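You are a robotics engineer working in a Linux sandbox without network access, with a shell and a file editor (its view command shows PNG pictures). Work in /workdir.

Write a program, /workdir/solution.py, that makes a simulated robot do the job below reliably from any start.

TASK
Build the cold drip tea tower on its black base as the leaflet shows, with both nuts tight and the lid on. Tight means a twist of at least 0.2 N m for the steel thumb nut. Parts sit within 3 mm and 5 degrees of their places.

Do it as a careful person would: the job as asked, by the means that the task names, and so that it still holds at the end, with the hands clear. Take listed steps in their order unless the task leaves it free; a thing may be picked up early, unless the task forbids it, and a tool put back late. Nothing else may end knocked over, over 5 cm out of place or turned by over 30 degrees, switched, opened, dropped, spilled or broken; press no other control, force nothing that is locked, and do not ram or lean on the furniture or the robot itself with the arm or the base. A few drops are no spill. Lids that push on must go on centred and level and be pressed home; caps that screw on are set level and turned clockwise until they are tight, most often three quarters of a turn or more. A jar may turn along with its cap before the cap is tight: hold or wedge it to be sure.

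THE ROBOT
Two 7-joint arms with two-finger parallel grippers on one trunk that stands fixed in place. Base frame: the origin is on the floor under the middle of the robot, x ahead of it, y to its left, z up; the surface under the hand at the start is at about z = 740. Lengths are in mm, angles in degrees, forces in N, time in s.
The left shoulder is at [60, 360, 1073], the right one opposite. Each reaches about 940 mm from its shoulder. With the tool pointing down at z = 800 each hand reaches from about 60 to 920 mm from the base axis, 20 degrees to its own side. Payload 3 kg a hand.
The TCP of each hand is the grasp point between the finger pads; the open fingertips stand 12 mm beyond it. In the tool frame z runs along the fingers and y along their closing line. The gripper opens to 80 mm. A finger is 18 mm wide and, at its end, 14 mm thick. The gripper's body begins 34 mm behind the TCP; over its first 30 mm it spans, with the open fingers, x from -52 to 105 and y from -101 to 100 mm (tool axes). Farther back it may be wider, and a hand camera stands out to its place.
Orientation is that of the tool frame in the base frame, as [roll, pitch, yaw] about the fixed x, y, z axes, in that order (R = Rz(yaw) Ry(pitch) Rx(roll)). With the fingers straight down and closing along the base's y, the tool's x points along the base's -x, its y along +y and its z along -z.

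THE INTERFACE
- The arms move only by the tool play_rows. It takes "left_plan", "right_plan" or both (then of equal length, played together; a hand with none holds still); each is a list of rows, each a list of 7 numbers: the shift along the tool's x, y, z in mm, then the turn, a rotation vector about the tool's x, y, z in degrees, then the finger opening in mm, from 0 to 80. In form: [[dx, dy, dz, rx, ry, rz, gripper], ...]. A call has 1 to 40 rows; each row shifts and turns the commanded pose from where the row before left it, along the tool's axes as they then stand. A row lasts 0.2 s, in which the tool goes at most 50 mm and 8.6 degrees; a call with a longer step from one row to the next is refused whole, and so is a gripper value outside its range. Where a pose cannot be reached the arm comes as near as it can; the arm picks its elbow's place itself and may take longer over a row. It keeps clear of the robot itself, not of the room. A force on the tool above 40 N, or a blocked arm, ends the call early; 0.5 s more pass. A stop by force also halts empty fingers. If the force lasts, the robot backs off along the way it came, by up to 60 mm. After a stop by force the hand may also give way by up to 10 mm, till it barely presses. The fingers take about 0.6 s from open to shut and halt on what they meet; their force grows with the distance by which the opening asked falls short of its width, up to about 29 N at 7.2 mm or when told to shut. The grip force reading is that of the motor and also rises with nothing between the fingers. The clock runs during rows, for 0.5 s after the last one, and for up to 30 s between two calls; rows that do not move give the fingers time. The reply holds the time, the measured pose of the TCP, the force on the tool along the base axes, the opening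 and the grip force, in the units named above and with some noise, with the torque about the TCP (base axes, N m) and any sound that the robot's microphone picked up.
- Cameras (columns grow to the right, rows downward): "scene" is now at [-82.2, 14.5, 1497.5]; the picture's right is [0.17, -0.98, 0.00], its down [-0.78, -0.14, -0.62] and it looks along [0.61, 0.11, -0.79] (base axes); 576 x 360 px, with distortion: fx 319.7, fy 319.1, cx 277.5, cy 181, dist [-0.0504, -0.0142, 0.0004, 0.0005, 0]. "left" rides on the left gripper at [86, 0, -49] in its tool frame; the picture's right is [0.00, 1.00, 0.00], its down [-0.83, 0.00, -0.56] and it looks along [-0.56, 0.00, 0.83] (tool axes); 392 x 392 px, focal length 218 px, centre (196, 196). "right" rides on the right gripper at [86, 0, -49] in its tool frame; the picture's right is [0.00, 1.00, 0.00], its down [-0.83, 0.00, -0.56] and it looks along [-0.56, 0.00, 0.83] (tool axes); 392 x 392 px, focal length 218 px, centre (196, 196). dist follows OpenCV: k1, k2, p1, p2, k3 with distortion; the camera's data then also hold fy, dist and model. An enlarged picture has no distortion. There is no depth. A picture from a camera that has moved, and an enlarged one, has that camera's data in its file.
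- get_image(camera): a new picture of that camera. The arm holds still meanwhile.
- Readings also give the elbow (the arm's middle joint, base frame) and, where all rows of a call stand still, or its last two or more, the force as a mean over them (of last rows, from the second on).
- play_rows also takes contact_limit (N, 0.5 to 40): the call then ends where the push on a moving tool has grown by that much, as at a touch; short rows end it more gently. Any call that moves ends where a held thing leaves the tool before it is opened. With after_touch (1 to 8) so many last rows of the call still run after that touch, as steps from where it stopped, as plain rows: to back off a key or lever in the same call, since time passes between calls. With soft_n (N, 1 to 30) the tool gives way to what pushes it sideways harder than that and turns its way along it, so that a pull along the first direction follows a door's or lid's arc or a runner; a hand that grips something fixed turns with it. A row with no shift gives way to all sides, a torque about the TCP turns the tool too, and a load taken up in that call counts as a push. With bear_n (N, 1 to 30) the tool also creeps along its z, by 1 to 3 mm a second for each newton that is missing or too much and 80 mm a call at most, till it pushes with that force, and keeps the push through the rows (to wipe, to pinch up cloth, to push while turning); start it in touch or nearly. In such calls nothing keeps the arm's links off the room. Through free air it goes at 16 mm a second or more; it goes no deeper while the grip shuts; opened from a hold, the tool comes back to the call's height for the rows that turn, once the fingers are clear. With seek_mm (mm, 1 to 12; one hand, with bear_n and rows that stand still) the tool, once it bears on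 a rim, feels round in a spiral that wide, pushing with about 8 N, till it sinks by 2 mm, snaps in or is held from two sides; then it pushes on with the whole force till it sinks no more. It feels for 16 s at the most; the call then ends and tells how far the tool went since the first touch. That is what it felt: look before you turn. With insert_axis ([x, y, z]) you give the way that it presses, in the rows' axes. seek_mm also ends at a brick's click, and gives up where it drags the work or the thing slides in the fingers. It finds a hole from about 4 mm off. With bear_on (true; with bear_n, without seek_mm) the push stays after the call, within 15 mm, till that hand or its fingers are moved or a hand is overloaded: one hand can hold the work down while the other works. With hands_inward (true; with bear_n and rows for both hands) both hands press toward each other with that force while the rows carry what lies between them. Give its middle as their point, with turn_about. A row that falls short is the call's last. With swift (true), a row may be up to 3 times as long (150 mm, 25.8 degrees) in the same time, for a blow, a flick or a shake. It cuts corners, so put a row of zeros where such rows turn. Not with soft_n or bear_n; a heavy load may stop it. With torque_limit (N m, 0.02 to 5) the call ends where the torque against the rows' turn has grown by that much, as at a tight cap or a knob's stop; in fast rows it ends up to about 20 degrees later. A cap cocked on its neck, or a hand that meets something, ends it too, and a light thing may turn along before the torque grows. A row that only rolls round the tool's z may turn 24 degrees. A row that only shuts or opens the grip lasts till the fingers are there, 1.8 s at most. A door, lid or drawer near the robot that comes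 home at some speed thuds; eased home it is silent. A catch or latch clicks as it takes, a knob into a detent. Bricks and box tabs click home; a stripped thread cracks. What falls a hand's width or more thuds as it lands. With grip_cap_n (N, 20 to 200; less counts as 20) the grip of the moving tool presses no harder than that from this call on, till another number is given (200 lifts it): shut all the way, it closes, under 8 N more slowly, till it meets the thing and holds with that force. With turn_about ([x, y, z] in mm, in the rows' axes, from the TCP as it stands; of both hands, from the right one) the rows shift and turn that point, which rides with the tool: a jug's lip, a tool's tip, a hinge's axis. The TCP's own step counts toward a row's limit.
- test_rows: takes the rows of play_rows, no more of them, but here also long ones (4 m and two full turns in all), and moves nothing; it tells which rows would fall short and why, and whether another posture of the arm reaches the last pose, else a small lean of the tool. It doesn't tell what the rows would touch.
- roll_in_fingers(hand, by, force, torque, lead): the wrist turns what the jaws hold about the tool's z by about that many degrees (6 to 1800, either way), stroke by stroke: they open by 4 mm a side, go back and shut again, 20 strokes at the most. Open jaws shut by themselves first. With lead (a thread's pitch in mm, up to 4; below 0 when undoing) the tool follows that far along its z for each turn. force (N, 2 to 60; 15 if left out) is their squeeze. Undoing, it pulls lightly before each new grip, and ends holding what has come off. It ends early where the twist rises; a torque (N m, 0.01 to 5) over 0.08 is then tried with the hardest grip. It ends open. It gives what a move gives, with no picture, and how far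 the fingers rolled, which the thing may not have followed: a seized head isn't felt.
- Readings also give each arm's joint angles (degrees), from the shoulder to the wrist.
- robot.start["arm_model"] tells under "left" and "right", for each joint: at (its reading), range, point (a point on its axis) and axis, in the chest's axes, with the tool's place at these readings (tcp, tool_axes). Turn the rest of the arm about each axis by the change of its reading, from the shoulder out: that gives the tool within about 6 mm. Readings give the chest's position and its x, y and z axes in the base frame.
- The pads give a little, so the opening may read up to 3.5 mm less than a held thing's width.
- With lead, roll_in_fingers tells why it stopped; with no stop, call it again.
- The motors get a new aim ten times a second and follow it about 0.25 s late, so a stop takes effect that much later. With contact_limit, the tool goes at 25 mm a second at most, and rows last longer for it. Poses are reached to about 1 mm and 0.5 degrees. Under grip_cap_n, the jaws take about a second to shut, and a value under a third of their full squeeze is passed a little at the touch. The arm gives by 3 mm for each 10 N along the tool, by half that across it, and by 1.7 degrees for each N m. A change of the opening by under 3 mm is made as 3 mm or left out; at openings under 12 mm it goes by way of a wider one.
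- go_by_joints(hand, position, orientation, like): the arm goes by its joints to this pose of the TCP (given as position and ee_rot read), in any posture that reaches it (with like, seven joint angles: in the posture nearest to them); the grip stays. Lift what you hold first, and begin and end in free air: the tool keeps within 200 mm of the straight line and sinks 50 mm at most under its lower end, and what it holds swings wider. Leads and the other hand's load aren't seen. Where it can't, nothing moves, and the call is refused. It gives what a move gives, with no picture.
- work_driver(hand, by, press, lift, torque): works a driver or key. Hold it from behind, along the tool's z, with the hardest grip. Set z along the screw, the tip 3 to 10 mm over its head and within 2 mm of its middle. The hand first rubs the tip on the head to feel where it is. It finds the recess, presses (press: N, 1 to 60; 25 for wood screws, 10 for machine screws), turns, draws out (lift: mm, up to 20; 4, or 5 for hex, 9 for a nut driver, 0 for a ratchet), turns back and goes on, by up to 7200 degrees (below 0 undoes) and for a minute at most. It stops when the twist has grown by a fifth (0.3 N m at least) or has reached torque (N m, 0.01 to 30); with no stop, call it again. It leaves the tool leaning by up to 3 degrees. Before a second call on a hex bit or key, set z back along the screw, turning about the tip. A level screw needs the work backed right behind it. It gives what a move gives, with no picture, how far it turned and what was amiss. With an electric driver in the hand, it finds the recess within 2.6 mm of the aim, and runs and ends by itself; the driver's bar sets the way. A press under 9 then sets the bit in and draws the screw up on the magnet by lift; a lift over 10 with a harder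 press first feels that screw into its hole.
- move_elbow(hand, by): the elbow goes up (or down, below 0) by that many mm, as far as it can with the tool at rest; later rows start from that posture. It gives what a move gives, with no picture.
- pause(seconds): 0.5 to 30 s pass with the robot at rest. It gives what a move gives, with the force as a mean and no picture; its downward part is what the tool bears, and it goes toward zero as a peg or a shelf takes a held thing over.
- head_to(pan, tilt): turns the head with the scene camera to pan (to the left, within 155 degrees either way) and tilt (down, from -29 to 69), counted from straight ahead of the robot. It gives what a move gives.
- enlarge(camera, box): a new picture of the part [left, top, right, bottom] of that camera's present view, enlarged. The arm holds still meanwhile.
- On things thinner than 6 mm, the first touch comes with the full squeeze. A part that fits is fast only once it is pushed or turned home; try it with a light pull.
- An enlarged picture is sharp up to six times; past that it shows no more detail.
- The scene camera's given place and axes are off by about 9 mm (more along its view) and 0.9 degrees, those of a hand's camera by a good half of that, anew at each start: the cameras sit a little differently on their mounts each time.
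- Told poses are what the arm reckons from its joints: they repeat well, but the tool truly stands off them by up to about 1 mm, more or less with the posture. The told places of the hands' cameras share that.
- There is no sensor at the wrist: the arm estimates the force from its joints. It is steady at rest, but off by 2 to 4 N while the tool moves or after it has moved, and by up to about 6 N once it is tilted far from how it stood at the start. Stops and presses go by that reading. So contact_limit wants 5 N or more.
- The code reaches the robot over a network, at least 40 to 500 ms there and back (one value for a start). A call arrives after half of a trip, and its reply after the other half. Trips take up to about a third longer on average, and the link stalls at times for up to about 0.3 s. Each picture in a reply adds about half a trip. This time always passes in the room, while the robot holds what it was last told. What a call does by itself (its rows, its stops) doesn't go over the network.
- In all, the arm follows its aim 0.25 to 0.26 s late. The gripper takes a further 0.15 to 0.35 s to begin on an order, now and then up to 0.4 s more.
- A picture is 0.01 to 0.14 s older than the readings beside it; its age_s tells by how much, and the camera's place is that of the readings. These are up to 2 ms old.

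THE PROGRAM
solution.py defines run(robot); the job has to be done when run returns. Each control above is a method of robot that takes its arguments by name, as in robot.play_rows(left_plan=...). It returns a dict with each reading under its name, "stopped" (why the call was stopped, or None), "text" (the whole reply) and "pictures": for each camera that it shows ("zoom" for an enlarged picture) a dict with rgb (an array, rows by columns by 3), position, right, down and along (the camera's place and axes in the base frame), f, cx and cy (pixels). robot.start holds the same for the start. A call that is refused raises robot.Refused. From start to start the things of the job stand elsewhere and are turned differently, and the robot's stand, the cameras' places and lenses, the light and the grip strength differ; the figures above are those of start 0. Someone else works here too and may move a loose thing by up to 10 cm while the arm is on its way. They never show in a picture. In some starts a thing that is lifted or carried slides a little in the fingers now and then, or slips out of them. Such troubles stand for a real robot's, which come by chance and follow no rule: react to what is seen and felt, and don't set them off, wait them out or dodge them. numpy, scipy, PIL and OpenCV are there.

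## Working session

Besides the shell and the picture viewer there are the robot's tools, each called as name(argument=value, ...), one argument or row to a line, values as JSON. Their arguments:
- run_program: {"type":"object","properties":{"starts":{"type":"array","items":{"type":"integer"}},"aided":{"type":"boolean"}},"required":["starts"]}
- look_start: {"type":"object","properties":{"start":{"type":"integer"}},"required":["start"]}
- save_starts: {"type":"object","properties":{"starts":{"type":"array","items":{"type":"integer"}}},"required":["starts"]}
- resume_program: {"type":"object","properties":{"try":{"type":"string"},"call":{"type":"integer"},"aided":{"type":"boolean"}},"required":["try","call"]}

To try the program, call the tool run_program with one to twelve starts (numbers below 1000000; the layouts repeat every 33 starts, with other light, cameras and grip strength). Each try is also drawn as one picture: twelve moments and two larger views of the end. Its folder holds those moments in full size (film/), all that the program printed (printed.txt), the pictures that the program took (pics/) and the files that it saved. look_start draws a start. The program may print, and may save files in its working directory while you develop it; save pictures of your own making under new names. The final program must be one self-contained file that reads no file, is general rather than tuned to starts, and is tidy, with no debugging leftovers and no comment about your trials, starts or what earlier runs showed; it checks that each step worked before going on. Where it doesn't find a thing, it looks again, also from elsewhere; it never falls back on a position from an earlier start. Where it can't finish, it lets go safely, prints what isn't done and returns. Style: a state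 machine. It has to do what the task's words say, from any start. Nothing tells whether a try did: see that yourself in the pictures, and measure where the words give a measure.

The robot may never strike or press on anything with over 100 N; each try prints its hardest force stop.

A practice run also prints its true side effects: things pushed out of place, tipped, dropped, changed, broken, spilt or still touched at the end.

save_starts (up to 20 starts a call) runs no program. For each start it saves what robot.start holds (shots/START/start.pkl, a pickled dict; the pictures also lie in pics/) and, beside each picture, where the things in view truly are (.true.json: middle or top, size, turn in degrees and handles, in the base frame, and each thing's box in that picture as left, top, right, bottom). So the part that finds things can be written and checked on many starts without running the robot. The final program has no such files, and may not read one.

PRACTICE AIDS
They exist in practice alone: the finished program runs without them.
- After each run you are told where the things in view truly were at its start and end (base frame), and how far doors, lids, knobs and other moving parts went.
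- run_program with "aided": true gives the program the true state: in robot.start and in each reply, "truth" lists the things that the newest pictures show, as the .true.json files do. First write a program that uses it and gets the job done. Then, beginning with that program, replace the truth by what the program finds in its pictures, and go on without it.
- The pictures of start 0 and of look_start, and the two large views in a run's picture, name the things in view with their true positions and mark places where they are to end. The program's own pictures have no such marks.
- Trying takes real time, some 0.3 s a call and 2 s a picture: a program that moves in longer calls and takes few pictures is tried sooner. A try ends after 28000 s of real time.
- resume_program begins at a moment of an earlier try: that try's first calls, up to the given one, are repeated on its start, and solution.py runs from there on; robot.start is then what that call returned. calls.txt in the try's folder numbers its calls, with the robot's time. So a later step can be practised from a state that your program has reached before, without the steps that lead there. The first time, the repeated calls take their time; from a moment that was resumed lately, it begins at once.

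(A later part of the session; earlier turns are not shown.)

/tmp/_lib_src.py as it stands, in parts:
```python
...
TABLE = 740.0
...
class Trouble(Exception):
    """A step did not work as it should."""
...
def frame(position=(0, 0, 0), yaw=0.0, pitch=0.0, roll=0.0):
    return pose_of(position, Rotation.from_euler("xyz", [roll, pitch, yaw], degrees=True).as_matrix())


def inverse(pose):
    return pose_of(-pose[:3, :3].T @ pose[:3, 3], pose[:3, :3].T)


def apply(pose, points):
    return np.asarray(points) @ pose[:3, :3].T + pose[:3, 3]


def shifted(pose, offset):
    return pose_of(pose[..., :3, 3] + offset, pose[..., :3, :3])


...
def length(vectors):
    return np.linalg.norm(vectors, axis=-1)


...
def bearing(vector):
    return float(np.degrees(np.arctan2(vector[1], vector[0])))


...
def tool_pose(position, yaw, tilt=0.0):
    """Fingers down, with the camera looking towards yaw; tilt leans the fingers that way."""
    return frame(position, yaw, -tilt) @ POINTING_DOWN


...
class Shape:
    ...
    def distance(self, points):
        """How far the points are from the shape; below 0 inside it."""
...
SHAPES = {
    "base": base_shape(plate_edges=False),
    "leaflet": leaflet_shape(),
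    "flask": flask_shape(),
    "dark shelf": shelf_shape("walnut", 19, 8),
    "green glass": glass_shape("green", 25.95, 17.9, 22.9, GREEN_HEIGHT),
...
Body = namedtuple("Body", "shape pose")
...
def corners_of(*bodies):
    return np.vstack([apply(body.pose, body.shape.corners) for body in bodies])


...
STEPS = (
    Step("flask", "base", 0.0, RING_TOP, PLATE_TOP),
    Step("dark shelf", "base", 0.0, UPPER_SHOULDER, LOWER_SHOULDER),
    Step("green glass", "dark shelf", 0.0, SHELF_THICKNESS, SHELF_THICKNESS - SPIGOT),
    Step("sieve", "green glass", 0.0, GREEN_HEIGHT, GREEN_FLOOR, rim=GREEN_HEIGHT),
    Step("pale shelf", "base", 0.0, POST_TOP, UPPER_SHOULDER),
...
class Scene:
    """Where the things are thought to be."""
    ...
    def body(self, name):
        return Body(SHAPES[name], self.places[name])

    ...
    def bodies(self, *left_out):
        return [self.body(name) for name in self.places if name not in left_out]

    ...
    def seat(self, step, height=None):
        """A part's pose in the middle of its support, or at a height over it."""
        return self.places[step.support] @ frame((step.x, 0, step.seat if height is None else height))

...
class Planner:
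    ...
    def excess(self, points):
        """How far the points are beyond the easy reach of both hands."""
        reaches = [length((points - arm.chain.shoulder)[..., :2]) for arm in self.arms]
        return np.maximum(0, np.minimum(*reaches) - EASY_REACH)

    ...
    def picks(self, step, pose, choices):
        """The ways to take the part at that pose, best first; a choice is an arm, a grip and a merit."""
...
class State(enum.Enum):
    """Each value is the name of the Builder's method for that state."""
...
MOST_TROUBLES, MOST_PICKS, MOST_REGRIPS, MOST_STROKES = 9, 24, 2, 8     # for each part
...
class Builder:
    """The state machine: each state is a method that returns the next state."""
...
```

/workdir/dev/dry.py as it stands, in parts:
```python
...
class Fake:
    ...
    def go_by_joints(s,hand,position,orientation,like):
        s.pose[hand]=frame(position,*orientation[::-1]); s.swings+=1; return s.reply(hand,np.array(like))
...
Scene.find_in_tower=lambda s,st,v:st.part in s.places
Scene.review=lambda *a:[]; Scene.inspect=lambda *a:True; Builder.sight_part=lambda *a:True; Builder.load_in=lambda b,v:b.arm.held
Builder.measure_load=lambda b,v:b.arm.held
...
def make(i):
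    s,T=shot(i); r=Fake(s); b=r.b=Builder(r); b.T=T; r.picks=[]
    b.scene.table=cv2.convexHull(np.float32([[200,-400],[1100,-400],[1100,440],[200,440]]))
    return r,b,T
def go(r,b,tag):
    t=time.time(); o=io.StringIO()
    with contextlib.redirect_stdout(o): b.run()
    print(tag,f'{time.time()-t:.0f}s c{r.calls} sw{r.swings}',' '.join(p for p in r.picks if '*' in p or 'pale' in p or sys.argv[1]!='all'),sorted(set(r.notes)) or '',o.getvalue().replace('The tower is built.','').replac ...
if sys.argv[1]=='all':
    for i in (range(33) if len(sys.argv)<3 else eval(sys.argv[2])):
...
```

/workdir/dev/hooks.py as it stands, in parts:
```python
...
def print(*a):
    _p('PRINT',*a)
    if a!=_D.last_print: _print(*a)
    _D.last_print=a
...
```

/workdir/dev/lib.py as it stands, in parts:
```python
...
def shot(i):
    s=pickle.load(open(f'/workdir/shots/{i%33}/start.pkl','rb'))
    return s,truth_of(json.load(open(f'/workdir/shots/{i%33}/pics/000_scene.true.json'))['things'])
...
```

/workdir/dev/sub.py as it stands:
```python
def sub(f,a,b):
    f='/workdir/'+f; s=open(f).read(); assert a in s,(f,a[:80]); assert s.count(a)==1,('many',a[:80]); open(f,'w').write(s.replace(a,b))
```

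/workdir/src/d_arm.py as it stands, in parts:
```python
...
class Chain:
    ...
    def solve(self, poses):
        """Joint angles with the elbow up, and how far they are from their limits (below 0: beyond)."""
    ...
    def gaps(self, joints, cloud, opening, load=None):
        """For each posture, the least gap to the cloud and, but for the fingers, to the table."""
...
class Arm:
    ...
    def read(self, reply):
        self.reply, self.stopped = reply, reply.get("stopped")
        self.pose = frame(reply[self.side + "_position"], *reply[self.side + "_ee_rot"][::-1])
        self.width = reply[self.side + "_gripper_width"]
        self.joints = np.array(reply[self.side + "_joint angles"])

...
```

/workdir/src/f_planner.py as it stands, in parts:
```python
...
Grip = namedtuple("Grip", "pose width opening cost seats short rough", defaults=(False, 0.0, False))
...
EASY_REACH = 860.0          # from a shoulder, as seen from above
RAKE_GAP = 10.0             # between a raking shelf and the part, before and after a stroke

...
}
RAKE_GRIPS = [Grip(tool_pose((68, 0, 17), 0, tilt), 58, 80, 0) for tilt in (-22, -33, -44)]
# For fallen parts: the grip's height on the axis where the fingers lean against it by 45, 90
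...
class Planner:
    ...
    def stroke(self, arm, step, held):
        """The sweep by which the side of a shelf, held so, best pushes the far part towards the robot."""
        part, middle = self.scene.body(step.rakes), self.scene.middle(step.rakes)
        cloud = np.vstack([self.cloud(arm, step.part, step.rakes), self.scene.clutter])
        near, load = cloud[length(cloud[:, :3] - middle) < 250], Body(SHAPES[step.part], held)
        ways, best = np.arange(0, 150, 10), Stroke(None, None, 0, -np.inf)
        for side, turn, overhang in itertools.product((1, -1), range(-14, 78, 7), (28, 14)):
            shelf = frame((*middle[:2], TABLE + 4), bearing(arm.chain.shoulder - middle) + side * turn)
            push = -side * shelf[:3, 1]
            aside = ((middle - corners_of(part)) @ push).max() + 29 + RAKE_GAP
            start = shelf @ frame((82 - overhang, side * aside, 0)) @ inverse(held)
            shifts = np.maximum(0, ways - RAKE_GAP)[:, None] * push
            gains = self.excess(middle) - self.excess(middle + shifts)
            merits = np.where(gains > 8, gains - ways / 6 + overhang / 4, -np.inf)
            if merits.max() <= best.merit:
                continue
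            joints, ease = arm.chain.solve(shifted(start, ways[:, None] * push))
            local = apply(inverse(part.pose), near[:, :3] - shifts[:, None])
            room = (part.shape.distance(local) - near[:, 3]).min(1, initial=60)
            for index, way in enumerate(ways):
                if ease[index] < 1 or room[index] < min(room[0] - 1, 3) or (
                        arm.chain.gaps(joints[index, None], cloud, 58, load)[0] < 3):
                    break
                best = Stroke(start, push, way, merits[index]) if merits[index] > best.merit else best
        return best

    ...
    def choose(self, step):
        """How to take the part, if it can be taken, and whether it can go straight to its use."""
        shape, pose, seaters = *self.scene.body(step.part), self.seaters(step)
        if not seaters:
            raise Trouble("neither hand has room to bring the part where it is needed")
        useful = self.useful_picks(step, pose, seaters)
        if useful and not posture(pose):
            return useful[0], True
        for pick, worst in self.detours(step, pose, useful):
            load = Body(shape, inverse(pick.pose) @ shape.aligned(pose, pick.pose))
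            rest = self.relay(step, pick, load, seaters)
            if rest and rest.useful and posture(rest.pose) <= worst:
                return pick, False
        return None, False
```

```bash
cd /workdir && cat > dev/t92.py <<'E'
exec(open('/workdir/dev/lib.py').read())
d=load(sys.argv[1]); s,T=shot(int(sys.argv[2]))
class R: start=s
b=Builder(R); sc=b.scene; sc.places=d['places']; sc.built=d['built']; sc.clutter=d['clutter']
name=sys.argv[3]; self=b.planner
step=STEPS[1]._replace(rakes=name)
GAPR=7
for arm in b.arms:
  for x,tilt in itertools.product((72,),(-22,-28,-34,-40)):
    held=inverse(tool_pose((x,0,17),0,tilt))
    part, middle = self.scene.body(step.rakes), self.scene.middle(step.rakes)
    cloud = np.vstack([self.cloud(arm, step.part, step.rakes), self.scene.clutter])
    near, load = cloud[length(cloud[:, :3] - middle) < 250], Body(SHAPES[step.part], held)
    ways = np.arange(0, 150, 10)
    for side, turn, overhang in itertools.product((1, -1), range(-14, 50, 4), (12,)):
        shelf = frame((*middle[:2], TABLE + 4), bearing(arm.chain.shoulder - middle) + side * turn)
        push = -side * shelf[:3, 1]
        aside = ((middle - corners_of(part)) @ push).max() + 29 + GAPR
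        start = shelf @ frame((82 - overhang, side * aside, 0)) @ inverse(held)
        shifts = np.maximum(0, ways - GAPR)[:, None] * push
        gains = self.excess(middle) - self.excess(middle + shifts)
        joints, ease = arm.chain.solve(shifted(start, ways[:, None] * push))
        local = apply(inverse(part.pose), near[:, :3] - shifts[:, None])
        room = (part.shape.distance(local) - near[:, 3]).min(1, initial=60)
        g=arm.chain.gaps(joints, cloud, 58, load)
        ok=np.cumprod((ease>=1)&(room>=min(room[0]-1,3))&(g>=3)).sum()
        if ease[0]>-30 and g[0]>2: print(arm.side,tilt,side,turn,'push',round(bearing(push)),'r',round(length((start[:3,3]-arm.chain.shoulder)[:2])),'ok',ok,'gain',gains[max(ok-1,0)].round(),'ease',ease[[0,1,2,4,6]].round(),'room',room[[0,2,4,6,8]].round(),'gap',g[[0,3,6,14]].round(1),joints[0].round())
print(b.arms[1].chain.limits)
E
export OMP_NUM_THREADS=1; python3 dev/t92.py runs/045_start138/d002_clutter.pkl 138 flask; sed -n 30,68p src/d_arm.py
```

```text
left -22 1 -10 push 56 r 832 ok 1 gain 0.0 ease [17. 16. 15. 13. 11.] room [ 13.   2. -12. -17. -17.] gap [  4.   -9.  -16.2 -13.6] [  27.   70.    0.   59.    6.   29. -192.]
left -22 1 -6 push 60 r 836 ok 2 gain -2.0 ease [25. 24. 22. 20. 18.] room [ 13.   2. -14. -17. -17.] gap [  4.   -5.3 -11.3 -11.3] [  27.   71.    0.   57.    2.   29. -184.]
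left -22 1 -2 push 64 r 840 ok 2 gain -2.0 ease [25. 25. 25. 25. 25.] room [ 13.   1. -16. -17. -16.] gap [  4.    3.5  -5.7 -10. ] [  28.   73.    0.   55.   -2.   31. -177.]
left -22 1 2 push 68 r 846 ok 2 gain -2.0 ease [21. 22. 22. 24. 24.] room [ 13.   1. -17. -17. -13.] gap [  4.    4.    0.6 -10. ] [  29.   75.    0.   51.   -5.   33. -170.]
left -22 1 6 push 72 r 852 ok 2 gain -2.0 ease [15. 17. 19. 21. 23.] room [ 13.   1. -17. -17. -14.] gap [  4.   4.   4. -10.] [  30.   78.    0.   45.   -7.   36. -163.]
left -22 1 10 push 76 r 858 ok 2 gain -2.0 ease [ 4.  9. 13. 18. 21.] room [ 13.   0. -17. -17. -17.] gap [  4.   4.   4. -10.] [  31.   83.    0.   34.   -9.   42. -158.]
left -28 1 -10 push 56 r 832 ok 1 gain 0.0 ease [13. 11. 10.  8.  6.] room [ 13.   2. -12. -17. -17.] gap [  4.   -8.3 -10.1 -10.1] [  27.   69.    0.   65.   11.   19. -196.]
left -28 1 -6 push 60 r 836 ok 2 gain -2.0 ease [23. 22. 20. 17. 15.] room [ 13.   2. -14. -17. -17.] gap [  4.   -0.2  -5.5 -10. ] [  28.   70.    0.   64.    4.   19. -186.]
left -28 1 -2 push 64 r 840 ok 2 gain -2.0 ease [28. 28. 28. 27. 25.] room [ 13.   1. -16. -17. -16.] gap [  4.    4.   -0.4 -10. ] [  28.   71.    0.   61.   -3.   20. -176.]
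left -28 1 2 push 68 r 846 ok 2 gain -2.0 ease [27. 27. 27. 28. 28.] room [ 13.   1. -17. -17. -13.] gap [  4.    4.    2.2 -10. ] [  29.   72.    0.   58.   -8.   22. -166.]
left -28 1 6 push 72 r 852 ok 2 gain -2.0 ease [24. 25. 26. 27. 28.] room [ 13.   1. -17. -17. -14.] gap [  4.    4.   -0.3 -10. ] [  30.   74.    0.   54.  -13.   25. -158.]
left -28 1 10 push 76 r 858 ok 2 gain -2.0 ease [18. 20. 22. 26. 27.] room [ 13.   0. -17. -17. -17.] gap [  4.    4.   -1.3 -10. ] [  30.   77.    0.   48.  -16.   29. -152.]
left -28 1 14 push 80 r 865 ok 2 gain -1.0 ease [ 8. 13. 16. 22. 26.] room [ 13.   0. -17. -17. -17.] gap [  4.    4.   -0.6 -10. ] [  31.   82.    0.   38.  -18.   34. -146.]
left -34 1 -10 push 56 r 832 ok 1 gain 0.0 ease [ 4.  2.  1. -2. -4.] room [ 13.   2. -12. -17. -17.] gap [  4.   -4.3  -5.5 -10. ] [  28.   69.    0.   68.   20.   10. -205.]
left -34 1 -6 push 60 r 836 ok 2 gain -2.0 ease [20. 17. 15. 11.  8.] room [ 13.   2. -14. -17. -17.] gap [  4.    1.1  -2.5 -10. ] [  28.   69.    0.   67.    8.    9. -189.]
left -40 1 -10 push 56 r 832 ok 0 gain 0.0 ease [-16. -17. -18. -20. -22.] room [ 13.   2. -12. -17. -17.] gap [  4.   -3.4  -4.8 -10. ] [  30.   70.    0.   68.   42.    4. -225.]
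left -40 1 -6 push 60 r 836 ok 2 gain -2.0 ease [ 7.  4.  0. -5. -9.] room [ 13.   2. -14. -17. -17.] gap [  4.    2.1  -1.4 -10. ] [  30.   70.    0.   69.   21.    1. -202.]
right -22 1 -14 push 95 r 798 ok 2 gain -1.0 ease [37. 36. 36. 35. 33.] room [ 13.   1. -17. -17. -17.] gap [  4.   4.   4. -10.] [  17.   62.    0.   74.  -12.   22. -158.]
right -22 1 -10 push 99 r 800 ok 2 gain -1.0 ease [36. 36. 36. 35. 34.] room [ 13.   1. -16. -17. -17.] gap [ 4.  4.  4. -9.] [  17.   63.    0.   74.   -7.   22. -166.]
right -22 1 -6 push 103 r 804 ok 2 gain -0.0 ease [34. 35. 35. 35. 34.] room [ 13.   1. -15. -17. -17.] gap [ 4.   4.   4.  -6.6] [  16.   64.    0.   73.   -3.   22. -175.]
right -22 1 -2 push 107 r 808 ok 2 gain -0.0 ease [25. 26. 28. 30. 33.] room [ 13.   2. -13. -17. -12.] gap [ 4.   4.   4.  -3.2] [  15.   64.    0.   71.    2.   23. -184.]
right -22 1 2 push 111 r 814 ok 2 gain 0.0 ease [17. 18. 19. 22. 24.] room [ 13.   2. -11. -15.  -7.] gap [4.  4.  4.  0.1] [  15.   66.    0.   68.    6.   24. -192.]
right -22 1 6 push 115 r 820 ok 3 gain 1.0 ease [ 9. 10. 11. 14. 16.] room [ 13.   3.  -9. -11.  -3.] gap [4.  4.  4.  3.5] [  14.   67.    0.   65.   10.   26. -200.]
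right -22 1 10 push 119 r 826 ok 3 gain 2.0 ease [3. 3. 4. 6. 8.] room [13.  4. -7. -8.  2.] gap [4. 4. 4. 4.] [  13.   69.    0.   61.   13.   29. -206.]
right -22 1 14 push 123 r 833 ok 0 gain 0.0 ease [-3. -3. -2. -1.  1.] room [13.  4. -5. -4.  6.] gap [4. 4. 4. 4.] [  12.   72.    0.   56.   15.   32. -212.]
right -22 1 18 push 127 r 841 ok 0 gain 0.0 ease [-8. -8. -8. -7. -6.] room [13.  5. -3. -1. 10.] gap [4. 4. 4. 4.] [  11.   75.    0.   50.   16.   37. -217.]
right -22 1 22 push 131 r 850 ok 0 gain 0.0 ease [-12. -13. -13. -13. -12.] room [13.  6. -1.  2. 14.] gap [4. 4. 4. 4.] [  10.   81.    0.   38.   16.   43. -221.]
right -22 -1 -14 push -57 r 798 ok 7 gain -14.0 ease [7. 6. 5. 3. 1.] room [13. 24. 41. 57. 60.] gap [4. 4. 4. 4.] [  22.   62.    0.   74.   12.   22. -202.]
right -22 -1 -10 push -61 r 800 ok 15 gain -32.0 ease [15. 14. 13. 11.  9.] room [13. 24. 42. 59. 60.] gap [4. 4. 4. 4.] [  22.   63.    0.   74.    7.   22. -194.]
right -22 -1 -6 push -65 r 804 ok 15 gain -23.0 ease [24. 23. 22. 19. 17.] room [13. 25. 43. 60. 60.] gap [3.3 3.3 4.  4. ] [  23.   64.    0.   73.    3.   22. -185.]
right -28 1 -14 push 95 r 798 ok 2 gain -1.0 ease [37. 37. 36. 35. 34.] room [ 13.   1. -17. -17. -17.] gap [  4.   4.   4. -10.] [  16.   62.    0.   78.  -22.   14. -148.]
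right -28 1 -10 push 99 r 800 ok 2 gain -1.0 ease [37. 36. 36. 35. 35.] room [ 13.   1. -16. -17. -17.] gap [ 4.  4.  4. -9.] [  16.   62.    0.   78.  -14.   12. -160.]
right -28 1 -6 push 103 r 804 ok 2 gain -0.0 ease [36. 36. 36. 36. 35.] room [ 13.   1. -15. -17. -17.] gap [ 4.   4.   4.  -6.6] [  16.   63.    0.   77.   -5.   12. -173.]
right -28 1 -2 push 107 r 808 ok 2 gain -0.0 ease [23. 25. 27. 31. 35.] room [ 13.   2. -13. -17. -12.] gap [ 4.   4.   4.  -3.2] [  16.   64.    0.   75.    4.   13. -186.]
right -28 1 2 push 111 r 814 ok 2 gain 0.0 ease [12. 13. 15. 18. 22.] room [ 13.   2. -11. -15.  -7.] gap [4.  4.  4.  0.1] [  15.   65.    0.   73.   12.   15. -197.]
right -28 1 6 push 115 r 820 ok 3 gain 1.0 ease [ 2.  4.  5.  7. 10.] room [ 13.   3.  -9. -11.  -3.] gap [4.  4.  4.  3.5] [  14.   66.    0.   70.   18.   17. -207.]
right -28 1 10 push 119 r 826 ok 0 gain 0.0 ease [-5. -5. -4. -2.  0.] room [13.  4. -7. -8.  2.] gap [4. 4. 4. 4.] [  14.   68.    0.   66.   22.   20. -214.]
right -28 1 14 push 123 r 833 ok 0 gain 0.0 ease [-12. -11. -11. -10.  -9.] room [13.  4. -5. -4.  6.] gap [4. 4. 4. 4.] [  13.   70.    0.   62.   24.   24. -221.]
right -28 1 18 push 127 r 841 ok 0 gain 0.0 ease [-17. -17. -17. -16. -16.] room [13.  5. -3. -1. 10.] gap [4. 4. 4. 4.] [  12.   72.    0.   56.   26.   28. -226.]
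right -28 1 22 push 131 r 850 ok 0 gain 0.0 ease [-21. -21. -22. -22. -22.] room [13.  6. -1.  2. 14.] gap [4. 4. 4. 4.] [  11.   76.    0.   49.   26.   33. -230.]
right -28 1 26 push 135 r 859 ok 0 gain 0.0 ease [-23. -24. -25. -26. -27.] room [13.  7.  2.  6. 18.] gap [4. 4. 4. 4.] [  10.   83.    0.   35.   25.   41. -232.]
right -28 -1 -14 push -57 r 798 ok 0 gain 0.0 ease [-3. -4. -5. -7. -8.] room [13. 24. 41. 57. 60.] gap [4. 4. 4. 4.] [  22.   62.    0.   78.   22.   14. -212.]
right -28 -1 -10 push -61 r 800 ok 6 gain -8.0 ease [9. 8. 6. 3. 1.] room [13. 24. 42. 59. 60.] gap [4. 4. 4. 4.] [  23.   62.    0.   78.   14.   12. -200.]
right -28 -1 -6 push -65 r 804 ok 15 gain -23.0 ease [22. 20. 18. 15. 12.] room [13. 25. 43. 60. 60.] gap [3.3 3.3 4.  4. ] [  23.   63.    0.   77.    5.   12. -187.]
right -34 1 -14 push 95 r 798 ok 2 gain -1.0 ease [37. 36. 36. 35. 34.] room [ 13.   1. -17. -17. -17.] gap [  4.   4.   4. -10.] [  15.   62.    0.   78.  -42.    8. -130.]
right -34 1 -10 push 99 r 800 ok 2 gain -1.0 ease [36. 36. 36. 35. 34.] room [ 13.   1. -16. -17. -17.] gap [ 4.  4.  4. -9.] [  14.   63.    0.   79.  -32.    5. -145.]
right -34 1 -6 push 103 r 804 ok 2 gain -0.0 ease [36. 36. 35. 35. 35.] room [ 13.   1. -15. -17. -17.] gap [ 4.   4.   4.  -6.6] [  15.   63.    0.   80.  -13.    3. -166.]
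right -34 1 -2 push 107 r 808 ok 2 gain -0.0 ease [18. 21. 25. 33. 35.] room [ 13.   2. -13. -17. -12.] gap [ 4.   4.   4.  -3.2] [  16.   64.    0.   78.   10.    4. -191.]
right -34 1 2 push 111 r 814 ok 0 gain 0.0 ease [ 0.  2.  4.  9. 16.] room [ 13.   2. -11. -15.  -7.] gap [4.  4.  4.  0.1] [  17.   65.    0.   75.   25.    7. -209.]
right -34 1 6 push 115 r 820 ok 0 gain 0.0 ease [-11. -10.  -9.  -6.  -3.] room [ 13.   3.  -9. -11.  -3.] gap [4.  4.  4.  3.5] [  16.   66.    0.   72.   33.   10. -220.]
right -34 1 10 push 119 r 826 ok 0 gain 0.0 ease [-19. -19. -18. -17. -15.] room [13.  4. -7. -8.  2.] gap [4. 4. 4. 4.] [  15.   68.    0.   68.   37.   14. -228.]
right -34 1 14 push 123 r 833 ok 0 gain 0.0 ease [-25. -25. -25. -24. -24.] room [13.  4. -5. -4.  6.] gap [4. 4. 4. 4.] [  14.   69.    0.   64.   38.   18. -234.]
right -34 1 18 push 127 r 841 ok 0 gain 0.0 ease [-29. -29. -30. -30. -31.] room [13.  5. -3. -1. 10.] gap [4. 4. 4. 4.] [  13.   71.    0.   60.   39.   22. -238.]
right -34 -1 -14 push -57 r 798 ok 0 gain 0.0 ease [-21. -21. -22. -23. -24.] room [13. 24. 41. 57. 60.] gap [4. 4. 4. 4.] [  24.   62.    0.   78.   42.    8. -230.]
right -34 -1 -10 push -61 r 800 ok 0 gain 0.0 ease [ -6.  -8. -10. -12. -15.] room [13. 24. 42. 59. 60.] gap [4. 4. 4. 4.] [  25.   63.    0.   79.   32.    5. -215.]
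right -34 -1 -6 push -65 r 804 ok 5 gain -4.0 ease [15. 11.  8.  3. -1.] room [13. 25. 43. 60. 60.] gap [3.3 3.3 4.  4. ] [  24.   63.    0.   80.   13.    3. -194.]
right -40 1 -14 push 95 r 798 ok 2 gain -1.0 ease [35. 35. 35. 34. 33.] room [ 13.   1. -17. -17. -17.] gap [  4.   4.   4. -10.] [  13.   64.    0.   75.  -70.    5. -104.]
[[-164.  164.]
 [ -99.   99.]
 [-164.  164.]
 [  30.  174.]
 [-164.  164.]
 [ -33.  179.]
 [-209.  119.]]
        self.middle_twist = -self.sense * self.limits[6].mean()

    def forward(self, joints):
        """The tool's poses, and each joint's point and axis."""
        turn, shift = np.tile(np.eye(3), (len(joints), 1, 1)), np.zeros((len(joints), 3))
        points, axes = [], []
        for point, axis, angle in zip(self.points, self.axes, (joints - self.at).T):
            points.append(turn @ point + shift)
            axes.append(turn @ axis)
            turn = turn @ rotation(angle[:, None] * axis)
            shift = points[-1] - turn @ point
        return pose_of(shift, turn) @ self.tool, np.stack(points, 1), np.stack(axes, 1)

    def coordinates(self, poses):
        """Tool poses as bearing, radius and height from the shoulder, wrist twist and two leans."""
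        offset = poses[:, :3, 3] - self.shoulder
        azimuth = np.degrees(np.arctan2(offset[:, 1], offset[:, 0]))
        turn = poses[:, :3, :3] @ POINTING_DOWN[:3, :3].T
        leans = unit(np.cross(turn[:, 2], UP)) * np.degrees(np.arccos(np.clip(turn[:, 2, 2:], -1, 1)))
        level = turn @ rotation(-leans)
        yaw = np.degrees(np.arctan2(level[:, 1, 0], level[:, 0, 0]))
        twist = self.middle_twist + wrapped(yaw - azimuth - self.middle_twist)
        return np.column_stack([azimuth, length(offset[:, :2]), poses[:, 2, 3], twist, leans[:, :2]])

    def poses(self, coordinates):
        azimuth, radius, z, twist, lean_x, lean_y = np.transpose(coordinates)
        x = self.shoulder[0] + radius * np.cos(np.radians(azimuth))
        y = self.shoulder[1] + radius * np.sin(np.radians(azimuth))
        turn = rotation((azimuth + twist)[:, None] * UP) @ rotation(np.column_stack([lean_x, lean_y, 0 * z]))
        return pose_of(np.column_stack([x, y, z]), turn @ POINTING_DOWN[:3, :3])

    def between(self, first, last, pace):
        """Tool poses, one for each row, that lead from one pose to another and come to rest."""
        start, end = self.coordinates(np.array([first, last]))
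        change = end - start
        way = length(np.array([np.radians(change[0]) * max(start[1], end[1]), change[1], change[2]]))
        turn = abs(change[0] + change[3]) + length(change[4:])
        count = int(1.5 * max(way / pace, turn / 8)) + 1
        time = np.minimum(np.arange(1, count + 2)[:, None] / count, 1)
```

```bash
cd /workdir && sed -i 's/for x,tilt in itertools.product((72,),(-22,-28,-34,-40)):/for x,tilt in itertools.product((72,),(20,25,30)):/; s/tool_pose((x,0,17),0,tilt)/tool_pose((x,0,17),180,tilt)/; s/range(-14, 50, 4)/range(2, 50, 4)/' dev/t92.py && export OMP_NUM_THREADS=1; python3 dev/t92.py runs/045_start138/d002_clutter.pkl 138 flask
```

```text
left 20 1 2 push 68 r 846 ok 2 gain -2.0 ease [17. 18. 19. 20. 21.] room [ 13.   1. -17. -17. -13.] gap [  4.    4.   -1.2 -10. ] [29. 76.  0. 47. -4. 37. 10.]
left 20 1 6 push 72 r 852 ok 2 gain -2.0 ease [10. 12. 15. 18. 20.] room [ 13.   1. -17. -17. -14.] gap [  4.    4.    3.8 -10. ] [30. 80.  0. 40. -6. 41. 16.]
left 25 1 2 push 68 r 846 ok 2 gain -2.0 ease [25. 26. 26. 27. 27.] room [ 13.   1. -17. -17. -13.] gap [  4.    4.    1.9 -10. ] [29. 73.  0. 55. -6. 27. 12.]
left 25 1 6 push 72 r 852 ok 2 gain -2.0 ease [20. 22. 23. 25. 27.] room [ 13.   1. -17. -17. -14.] gap [  4.   4.   4. -10.] [ 30.  76.   0.  50. -10.  30.  19.]
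left 25 1 10 push 76 r 858 ok 2 gain -2.0 ease [13. 16. 18. 22. 25.] room [ 13.   0. -17. -17. -17.] gap [  4.   4.   4. -10.] [ 31.  79.   0.  43. -12.  34.  25.]
right 20 1 2 push 111 r 814 ok 2 gain 0.0 ease [33. 33. 33. 34. 34.] room [ 13.   2. -11. -15.  -7.] gap [4.  4.  4.  0.1] [ 15.  66.   0.  67.   5.  28. -11.]
right 20 1 6 push 115 r 820 ok 3 gain 1.0 ease [31. 32. 32. 33. 34.] room [ 13.   3.  -9. -11.  -3.] gap [4.  4.  4.  3.5] [ 14.  68.   0.  63.   8.  30. -18.]
right 20 1 10 push 119 r 826 ok 3 gain 2.0 ease [29. 30. 31. 32. 33.] room [13.  4. -7. -8.  2.] gap [4. 4. 4. 4.] [ 13.  70.   0.  59.  10.  32. -24.]
right 20 1 14 push 123 r 833 ok 3 gain 3.0 ease [24. 26. 28. 31. 32.] room [13.  4. -5. -4.  6.] gap [4. 4. 4. 4.] [ 12.  72.   0.  54.  12.  36. -30.]
right 20 1 18 push 127 r 841 ok 3 gain 4.0 ease [16. 20. 23. 28. 31.] room [13.  5. -3. -1. 10.] gap [4. 4. 4. 4.] [ 11.  76.   0.  46.  14.  40. -35.]
right 25 1 2 push 111 r 814 ok 2 gain 0.0 ease [34. 34. 34. 35. 35.] room [ 13.   2. -11. -15.  -7.] gap [4.  4.  4.  0.1] [ 15.  65.   0.  71.   9.  19. -14.]
right 25 1 6 push 115 r 820 ok 3 gain 1.0 ease [33. 33. 33. 34. 35.] room [ 13.   3.  -9. -11.  -3.] gap [4.  4.  4.  3.5] [ 14.  66.   0.  68.  13.  22. -23.]
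right 25 1 10 push 119 r 826 ok 3 gain 2.0 ease [31. 31. 32. 33. 34.] room [13.  4. -7. -8.  2.] gap [4. 4. 4. 4.] [ 13.  68.   0.  64.  17.  24. -30.]
right 25 1 14 push 123 r 833 ok 3 gain 3.0 ease [29. 30. 30. 32. 33.] room [13.  4. -5. -4.  6.] gap [4. 4. 4. 4.] [ 12.  70.   0.  59.  19.  28. -36.]
right 25 1 18 push 127 r 841 ok 3 gain 4.0 ease [23. 26. 28. 31. 33.] room [13.  5. -3. -1. 10.] gap [4. 4. 4. 4.] [ 12.  73.   0.  53.  20.  32. -41.]
right 25 1 22 push 131 r 850 ok 3 gain 5.0 ease [15. 19. 23. 29. 31.] room [13.  6. -1.  2. 14.] gap [4. 4. 4. 4.] [ 11.  78.   0.  45.  21.  38. -45.]
right 30 1 2 push 111 r 814 ok 2 gain 0.0 ease [34. 34. 35. 35. 35.] room [ 13.   2. -11. -15.  -7.] gap [4.  4.  4.  0.1] [ 15.  65.   0.  74.  15.  12. -20.]
right 30 1 6 push 115 r 820 ok 3 gain 1.0 ease [33. 33. 34. 34. 35.] room [ 13.   3.  -9. -11.  -3.] gap [4.  4.  4.  3.5] [ 15.  66.   0.  71.  22.  15. -30.]
right 30 1 10 push 119 r 826 ok 3 gain 2.0 ease [31. 32. 33. 34. 35.] room [13.  4. -7. -8.  2.] gap [4. 4. 4. 4.] [ 14.  68.   0.  67.  26.  18. -38.]
right 30 1 14 push 123 r 833 ok 3 gain 3.0 ease [30. 30. 31. 33. 34.] room [13.  4. -5. -4.  6.] gap [4. 4. 4. 4.] [ 13.  69.   0.  63.  28.  22. -45.]
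right 30 1 18 push 127 r 841 ok 3 gain 4.0 ease [27. 28. 29. 31. 33.] room [13.  5. -3. -1. 10.] gap [4. 4. 4. 4.] [ 12.  72.   0.  58.  30.  26. -49.]
right 30 1 22 push 131 r 850 ok 3 gain 5.0 ease [21. 24. 27. 30. 32.] room [13.  6. -1.  2. 14.] gap [4. 4. 4. 4.] [ 11.  75.   0.  51.  30.  31. -53.]
right 30 1 26 push 135 r 859 ok 4 gain 10.0 ease [10. 16. 20. 27. 30.] room [13.  7.  2.  6. 18.] gap [4. 4. 4. 4.] [ 10.  81.   0.  40.  29.  38. -55.]
[[-164.  164.]
 [ -99.   99.]
 [-164.  164.]
 [  30.  174.]
 [-164.  164.]
 [ -33.  179.]
 [-209.  119.]]
```

```bash
cd /workdir && python3 - <<'E'
exec(open('/workdir/dev/sub.py').read())
sub('src/f_planner.py','RAKE_GAP = 10.0 ','RAKE_GAP = 7.0  ')
sub('src/f_planner.py','RAKE_GRIPS = [Grip(tool_pose((68, 0, 17), 0, tilt), 58, 80, 0) for tilt in (-22, -33, -44)]',
 'RAKE_GRIPS = [Grip(tool_pose((75, 0, 17), yaw, tilt), 58, 80, 0) for yaw, tilt in ((180, 30), (180, 18), (0, -30))]')
sub('src/f_planner.py','itertools.product((1, -1), range(-14, 78, 7), (28, 14))','itertools.product((1, -1), range(-12, 78, 4), (26, 12))')
sub('src/f_planner.py','room[index] < min(room[0] - 1, 3)','room[index] < min(room[0] - 1, -2)')
sub('src/f_planner.py','''        if not seaters:
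            raise Trouble("neither hand has room to bring the part where it is needed")
''','''        if not seaters:
            return None, False
''')
E
python3 - <<'E'
import json
for i in (6,22,30):
    for t in json.load(open(f'/workdir/shots/{i}/pics/000_scene.true.json'))['things']:
        print(i,{k:v for k,v in t.items() if k in('name','centre','size','yaw')})
E
```

```text
6 {'name': 'tea tower base', 'centre': [447.0, 106.0, 852.0], 'size': [180.0, 120.0, 224.0], 'yaw': -166.0}
6 {'name': 'amber tea flask', 'centre': [877.0, 0.0, 773.0], 'size': [56.0, 56.0, 66.0], 'yaw': -9.0}
6 {'name': 'green leaf glass', 'centre': [883.0, 90.0, 778.0], 'size': [52.0, 52.0, 76.0], 'yaw': -5.0}
6 {'name': 'blue water glass', 'centre': [282.0, -21.0, 786.0], 'size': [58.0, 58.0, 92.0], 'yaw': 29.0}
6 {'name': 'dark lower shelf', 'centre': [630.0, 89.0, 747.0], 'size': [164.0, 58.0, 14.0], 'yaw': -79.0}
6 {'name': 'pale upper shelf', 'centre': [726.0, 31.0, 747.0], 'size': [164.0, 58.0, 14.0], 'yaw': 86.0}
6 {'name': 'leaf sieve', 'centre': [447.0, -109.0, 769.0], 'size': [44.0, 44.0, 58.0], 'yaw': 80.0}
6 {'name': 'wooden tower lid', 'centre': [421.0, -23.0, 756.0], 'size': [59.0, 59.0, 32.0], 'yaw': -179.0}
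6 {'name': 'steel thumb nut', 'centre': [622.0, -35.0, 748.0], 'size': [26.0, 26.0, 16.0], 'yaw': -110.0}
6 {'name': 'steel thumb nut', 'centre': [494.0, -19.0, 748.0], 'size': [26.0, 26.0, 16.0], 'yaw': -77.0}
6 {'name': 'tea tower leaflet', 'centre': [563.0, 323.0, 873.0], 'size': [420.0, 193.0, 265.0], 'yaw': 6.0}
22 {'name': 'tea tower base', 'centre': [496.0, 72.0, 852.0], 'size': [180.0, 120.0, 224.0], 'yaw': -1.0}
22 {'name': 'amber tea flask', 'centre': [803.0, 218.0, 773.0], 'size': [56.0, 56.0, 66.0], 'yaw': -138.0}
22 {'name': 'green leaf glass', 'centre': [889.0, 48.0, 778.0], 'size': [52.0, 52.0, 76.0], 'yaw': -13.0}
22 {'name': 'blue water glass', 'centre': [319.0, 203.0, 786.0], 'size': [58.0, 58.0, 92.0], 'yaw': -175.0}
22 {'name': 'dark lower shelf', 'centre': [686.0, 139.0, 747.0], 'size': [164.0, 58.0, 14.0], 'yaw': -103.0}
22 {'name': 'pale upper shelf', 'centre': [802.0, -17.0, 747.0], 'size': [164.0, 58.0, 14.0], 'yaw': 98.0}
22 {'name': 'leaf sieve', 'centre': [547.0, -66.0, 769.0], 'size': [44.0, 44.0, 58.0], 'yaw': -136.0}
22 {'name': 'wooden tower lid', 'centre': [563.0, 212.0, 756.0], 'size': [59.0, 59.0, 32.0], 'yaw': 100.0}
22 {'name': 'steel thumb nut', 'centre': [673.0, 11.0, 748.0], 'size': [26.0, 26.0, 16.0], 'yaw': 167.0}
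22 {'name': 'steel thumb nut', 'centre': [299.0, 69.0, 748.0], 'size': [26.0, 26.0, 16.0], 'yaw': -97.0}
22 {'name': 'tea tower leaflet', 'centre': [707.0, 395.0, 873.0], 'size': [420.0, 193.0, 265.0], 'yaw': -1.0}
30 {'name': 'tea tower base', 'centre': [534.0, 4.0, 852.0], 'size': [180.0, 120.0, 224.0], 'yaw': -4.0}
30 {'name': 'amber tea flask', 'centre': [595.0, -242.0, 773.0], 'size': [56.0, 56.0, 66.0], 'yaw': 98.0}
30 {'name': 'green leaf glass', 'centre': [882.0, -5.0, 778.0], 'size': [52.0, 52.0, 76.0], 'yaw': -131.0}
30 {'name': 'blue water glass', 'centre': [424.0, -263.0, 786.0], 'size': [58.0, 58.0, 92.0], 'yaw': 80.0}
30 {'name': 'dark lower shelf', 'centre': [487.0, -126.0, 747.0], 'size': [164.0, 58.0, 14.0], 'yaw': 2.0}
30 {'name': 'pale upper shelf', 'centre': [763.0, -101.0, 747.0], 'size': [164.0, 58.0, 14.0], 'yaw': 120.0}
30 {'name': 'leaf sieve', 'centre': [337.0, 125.0, 769.0], 'size': [44.0, 44.0, 58.0], 'yaw': 138.0}
30 {'name': 'wooden tower lid', 'centre': [315.0, -98.0, 756.0], 'size': [59.0, 59.0, 32.0], 'yaw': -147.0}
30 {'name': 'steel thumb nut', 'centre': [481.0, 113.0, 748.0], 'size': [26.0, 26.0, 16.0], 'yaw': -86.0}
30 {'name': 'steel thumb nut', 'centre': [613.0, -131.0, 748.0], 'size': [26.0, 26.0, 16.0], 'yaw': -41.0}
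30 {'name': 'tea tower leaflet', 'centre': [749.0, 271.0, 873.0], 'size': [420.0, 193.0, 265.0], 'yaw': 10.0}
```

```bash
cd /workdir && python3 - <<'E'
s=open('dev/dry.py').read()
s=s.replace("Scene.review=lambda *a:[];","Scene.find_clutter=lambda s,*a:setattr(s,'clutter',s.clutter if s.clutter is not None else np.zeros((0,4))); Scene.review=lambda *a:[];")
s=s.replace("if sys.argv[1]=='all':","""_stroke=Builder.rake
def _rk(b):
    m=b.scene.middle(b.step.rakes); r=_stroke(b); n=b.step.rakes or b.steps[0].part
    b.robot.picks.append(f"[{b.arm.side[0]} {length(b.scene.middle(n)-m):.0f} ex{b.planner.excess(b.scene.middle(n)):.0f}]"); return r
Builder.rake=_rk
if sys.argv[1]=='far':
    for seed in eval(sys.argv[2]):
        rng=np.random.default_rng(seed); i=seed%33; r,b,T=make(i)
        k=rng.choice([0,2]) if len(sys.argv)<4 else [s.part for s in STEPS].index(sys.argv[3]); st=STEPS[k]; sh=SHAPES[st.part]
        b.scene.places=dict(T)
        for s in STEPS[:k]: b.scene.places[s.part]=b.scene.seat(s); b.scene.built.append(s.part)
        b.steps=list(STEPS[k:5])
        while True:
            p=frame((rng.uniform(880,1000),rng.uniform(-200,200),TABLE))
            if 55<b.planner.excess(p[:3,3])<125 and min(o.shape.distance(apply(inverse(o.pose),apply(p,sh.corners))).min() for o in b.scene.bodies(st.part))>8: break
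        b.scene.places[st.part]=p
        if seed==138:
            d=load('/workdir/runs/045_start138/d002_clutter.pkl'); b.scene.places=d['places']; b.scene.clutter=d['clutter']; p=d['places']['flask']
        def park(b=b):
            for a in b.arms: b.robot.go_by_joints(a.side,a.home[:3,3],[180,0,180],a.chain.solve(a.home[None])[0][0]); a.read(dict(b.robot.r)); a.aim=a.pose
            return State.CHOOSE
        b.park=park
        go(r,b,f'{seed} {p[:2,3].round()} r{min(length((p[:3,3]-a.chain.shoulder)[:2]) for a in b.arms):.0f}')
elif sys.argv[1]=='all':""")
open('dev/dry.py','w').write(s)
E
export OMP_NUM_THREADS=1; nproc; (python3 dev/dry.py far "[138]" flask & python3 dev/dry.py far "range(0,4)" & python3 dev/dry.py far "range(4,8)" & python3 dev/dry.py far "range(8,12)"; wait) 2>&1
```

```text
1
4 [937. -28.] r938 52s c142 sw67 pale:l58/30/L0 [l 113 ex0] [l 0 ex0] green:r*52/30/L0 green:r52/0/L0 sieve:r14/0/L0 pale:l58/0/L0   | 
0 [990.  43.] r982 59s c143 sw63 pale:r58/30/L0 [r 133 ex38] [r 33 ex18] [r 0 ex18] green:l*52/38/L0 green:l52/0/L0 sieve:r14/0/L0 pale:r58/0/L0   | 
8 [998. -73.] r982 80s c169 sw75 pale:r58/30/L0 [r 133 ex76] [r 103 ex0] [r 0 ex0] green:l*52/30/L0 green:r52/0/L0 sieve:r*14/45/L0 sieve:r14/0/L0 pale:l58/0/L0   | 
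5 [977.   6.] r983 87s c187 sw95 pale:l58/18/L0 [l 0 ex123] pale:r58/30/L0 [r 133 ex24] [r 33 ex0] [r 0 ex0] green:l*52/30/L0 green:l52/0/L0 sieve:r14/0/L0 pale:l58/0/L0   | 
9 [973.  86.] r953 62s c190 sw82 dark:r58/30/L0 [r 63 ex52] [r 0 ex52] flask:l*56/47/L0 flask:r56/0/L0 dark:r12/0/L0 green:l52/0/L0 sieve:l14/0/L0 pale:r58/0/L0   | 
10 [981. -30.] r979 64s c158 sw79 pale:l58/30/L0 [l 133 ex27] [l 43 ex0] [l 0 ex0] green:r*52/30/L0 green:l52/0/L0 sieve:l14/0/L0 pale:r58/0/L0   | 
6 [956.  70.] r942 88s c101 sw65 dark:l*58/18/L0 dark:r58/30/L0 [r 53 ex43] [r 13 ex33] [r 0 ex33]  scout, flask: the part is out of reach | Not done; these are not in the tower: flask, dark shelf, green glass, sieve, pale shelf. | 
11 [940.  41.] r936 38s c52 sw31 dark:r58/30/L0 [r 93 ex9] [r 0 ex9]  choose, flask: neither hand can get at the part | Not done; these are not in the tower: flask, dark shelf, green glass, sieve, pale shelf. | 
7 [988. 110.] r961 118s c205 sw68 pale:l*58/18/L0 pale:l58/30/L0 [l 133 ex64] pale:l58/30/L0 pale:l58/30/L0 pale:l58/30/L0 [l 0 ex64] green:l*52/47/L0 green:r52/0/L0 sieve:r14/0/L0 pale:r58/0/L0  rake, pale shelf: the left arm has no free way | rake, pale shelf: the left arm has no free way | rake, pale shelf: the left arm has no free way | rake, pale shelf: the left arm has no free way | rake, pale shelf: the left arm has no free way | rake, pale shel
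138 [956. -43.] r950 357s c413 sw267 dark:l*58/18/L0 dark:r58/30/L0 [r 0 ex90] dark:r58/30/L0 [r 0 ex90] dark:r58/30/L0 [r 0 ex90] dark:r58/30/L0 [r 0 ex90] dark:r58/30/L0 [r 0 ex90] dark:r58/30/L0 [r 0 ex90] dark:r58/30/L0 [r 0 ex90] dark:r58/30/L0 [r 0 ex90] dark:r58/30/L0 [r 0 ex90] dark:r58/30/L0 [r 0 ex90] dark:r58/30/L0 [r 0 ex90]  Not done; these are not in the tower: flask, dark shelf, green glass, sieve, pale shelf. | 
1 [ 994. -142.] r959 307s c417 sw231 dark:l*58/33/L0 dark:r58/30/L0 dark:r58/30/L0 dark:r58/30/L0 dark:r58/30/L0 dark:r58/30/L0 [r 0 ex99] dark:r58/30/L0 [r 0 ex99] dark:r58/30/L0 [r 0 ex99] dark:r58/30/L0 [r 0 ex99] dark:r58/30/L0 [r 0 ex99] dark:r58/30/L0 [r 0 ex99] dark:r58/30/L0 [r 0 ex99] dark:r58/30/L0 [r 0 ex99] dark:r58/30/L0 [r 0 ex99]  rake, dark shelf: the right arm has no free way | rake, dark shelf: the right arm has no free way | rake, dark shelf: the right arm has no free way | rake, dark shelf: the right arm has no free way | rake, dark shelf: the right arm has no free way | rake, dark
2 [ 967. -125.] r937 120s c401 sw233 pale:r58/18/L0 [r 0 ex77] pale:r58/18/L0 [r 0 ex77] pale:r58/18/L0 [r 0 ex77] pale:r58/18/L0 [r 0 ex77] pale:r58/18/L0 [r 0 ex77] pale:r58/18/L0 [r 0 ex77] pale:r58/18/L0 [r 0 ex77] pale:r58/18/L0 [r 0 ex77] pale:r58/18/L0 [r 0 ex77] pale:r58/18/L0 [r 0 ex77] pale:r58/18/L0 [r 0 ex77] pale:r58/18/L0 [r 0 ex77]  Not done; these are not in the tower: green glass, sieve, pale shelf. | 
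Still running in the background as job /tmp/bash_jobs.1000/c9e03db30eee (pid 15297).
```

```bash
cd /workdir && cat > dev/t93.py <<'E'
exec(open('/workdir/dev/lib.py').read())
rng=np.random.default_rng(0); out={}
for i in range(33):
    s,T=shot(i)
    for n,p in T.items():
        if n in('base','leaflet'): continue
        a=rng.uniform(0,2*np.pi,2000); r=rng.uniform(50,100,2000)
        q=p[:2,3]+np.stack([r*np.cos(a),r*np.sin(a)],1)
        D=np.minimum(length(q-[60,360]),length(q-[60,-360]))
        lim={'flask':915,'green glass':925,'blue glass':930,'sieve':915,'lid':905}.get(n,940 if 'shelf' in n else 900)
        out.setdefault(n,[]).append(((D>lim).mean(),min(length(p[:2,3]-[60,360]),length(p[:2,3]-[60,-360]))))
for n,v in out.items():
    v=np.array(v); print(n,'P(out)',v[:,0].mean().round(3),'D start pct',np.percentile(v[:,1],[50,80,100]).round())
E
export OMP_NUM_THREADS=1; python3 dev/t93.py
```

```text
flask P(out) 0.044 D start pct [765. 831. 901.]
green glass P(out) 0.089 D start pct [815. 873. 895.]
blue glass P(out) 0.0 D start pct [377. 450. 592.]
dark shelf P(out) 0.0 D start pct [654. 693. 833.]
pale shelf P(out) 0.003 D start pct [751. 815. 867.]
sieve P(out) 0.0 D start pct [458. 553. 710.]
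lid P(out) 0.0 D start pct [426. 534. 753.]
first nut P(out) 0.0 D start pct [488. 658. 776.]
second nut P(out) 0.0 D start pct [511. 612. 725.]
```

```bash
cd /workdir && kill -- -$(cat /tmp/bash_jobs.1000/c9e03db30eee/pid) 2>/dev/null; python3 - <<'E'
exec(open('/workdir/dev/sub.py').read())
sub('src/f_planner.py','RAKE_GRIPS = [Grip(tool_pose((75, 0, 17), yaw, tilt), 58, 80, 0) for yaw, tilt in ((180, 30), (180, 18), (0, -30))]',
 'RAKE_GRIPS = [Grip(tool_pose((x, 0, 17), 0, tilt), 58, 80, 0) for x, tilt in ((-75, 30), (-75, 18), (75, -30))]')
sub('src/f_planner.py','''        cloud = np.vstack([self.cloud(arm, step.part, step.rakes), self.scene.clutter])
''','''        held = held @ frame(yaw=180 * (inverse(held)[0, 3] < 0))        # with its x towards the hand
        cloud = np.vstack([self.cloud(arm, step.part, step.rakes), self.scene.clutter])
''')
s=open('dev/dry.py').read()
s=s.replace("        b.park=park\n        go(r,b,f'{seed} {p[:2,3]","        b.park=park; b.check=lambda b=b:(b.steps.clear(),State.DONE)[1]\n        go(r,b,f'{seed} {p[:2,3]")
s=s.replace("if sys.argv[1]=='far':\n","if sys.argv[1]=='far':\n    MOST_PICKS=9; MOST_TROUBLES=2\n")
open('dev/dry.py','w').write(s)
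E
export OMP_NUM_THREADS=1; timeout 560 python3 dev/dry.py far "[138,1,2,3,6,7,11]" 2>&1 | cut -c1-420
```

```text
138 [956. -43.] r950 0s c2 sw2   choose, green glass: neither hand can get at the part | Not done; these are not in the tower: green glass, sieve, pale shelf. | 
1 [ 994. -142.] r959 36s c86 sw43 dark:l*58/33/L0 dark:r58/30/L0 dark:r58/30/L0  rake, dark shelf: the right arm has no free way | rake, dark shelf: the right arm has no free way | rake, dark shelf: the right arm has no free way | Not done; these are not in the tower: flask, dark shelf, green glass, sieve, pale shelf. | 
2 [ 967. -125.] r937 23s c57 sw24 pale:r58/18/L0 pale:r58/18/L0  rake, pale shelf: the right arm has no free way | rake, pale shelf: the right arm has no free way | rake, pale shelf: the right arm has no free way | Not done; these are not in the tower: green glass, sieve, pale shelf. | 
3 [932.  -8.] r940 21s c84 sw39 pale:r58/18/L0 [r 103 ex0] [r 0 ex0] green:l*52/30/L0 green:l52/0/L0   | 
6 [956.  70.] r942 40s c101 sw65 dark:l*58/18/L0 dark:r58/30/L0 [r 53 ex43] [r 13 ex33] [r 0 ex33]  scout, flask: the part is out of reach | Not done; these are not in the tower: flask, dark shelf, green glass, sieve, pale shelf. | 
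7 [988. 110.] r961 41s c87 sw40 pale:l*58/18/L0 pale:l58/30/L0 [l 133 ex64] pale:l58/30/L0  rake, pale shelf: the left arm has no free way | rake, pale shelf: the left arm has no free way | rake, pale shelf: the left arm has no free way | Not done; these are not in the tower: green glass, sieve, pale shelf. | 
11 [940.  41.] r936 17s c52 sw31 dark:r58/30/L0 [r 93 ex9] [r 0 ex9]  choose, flask: neither hand can get at the part | Not done; these are not in the tower: flask, dark shelf, green glass, sieve, pale shelf. | 
```

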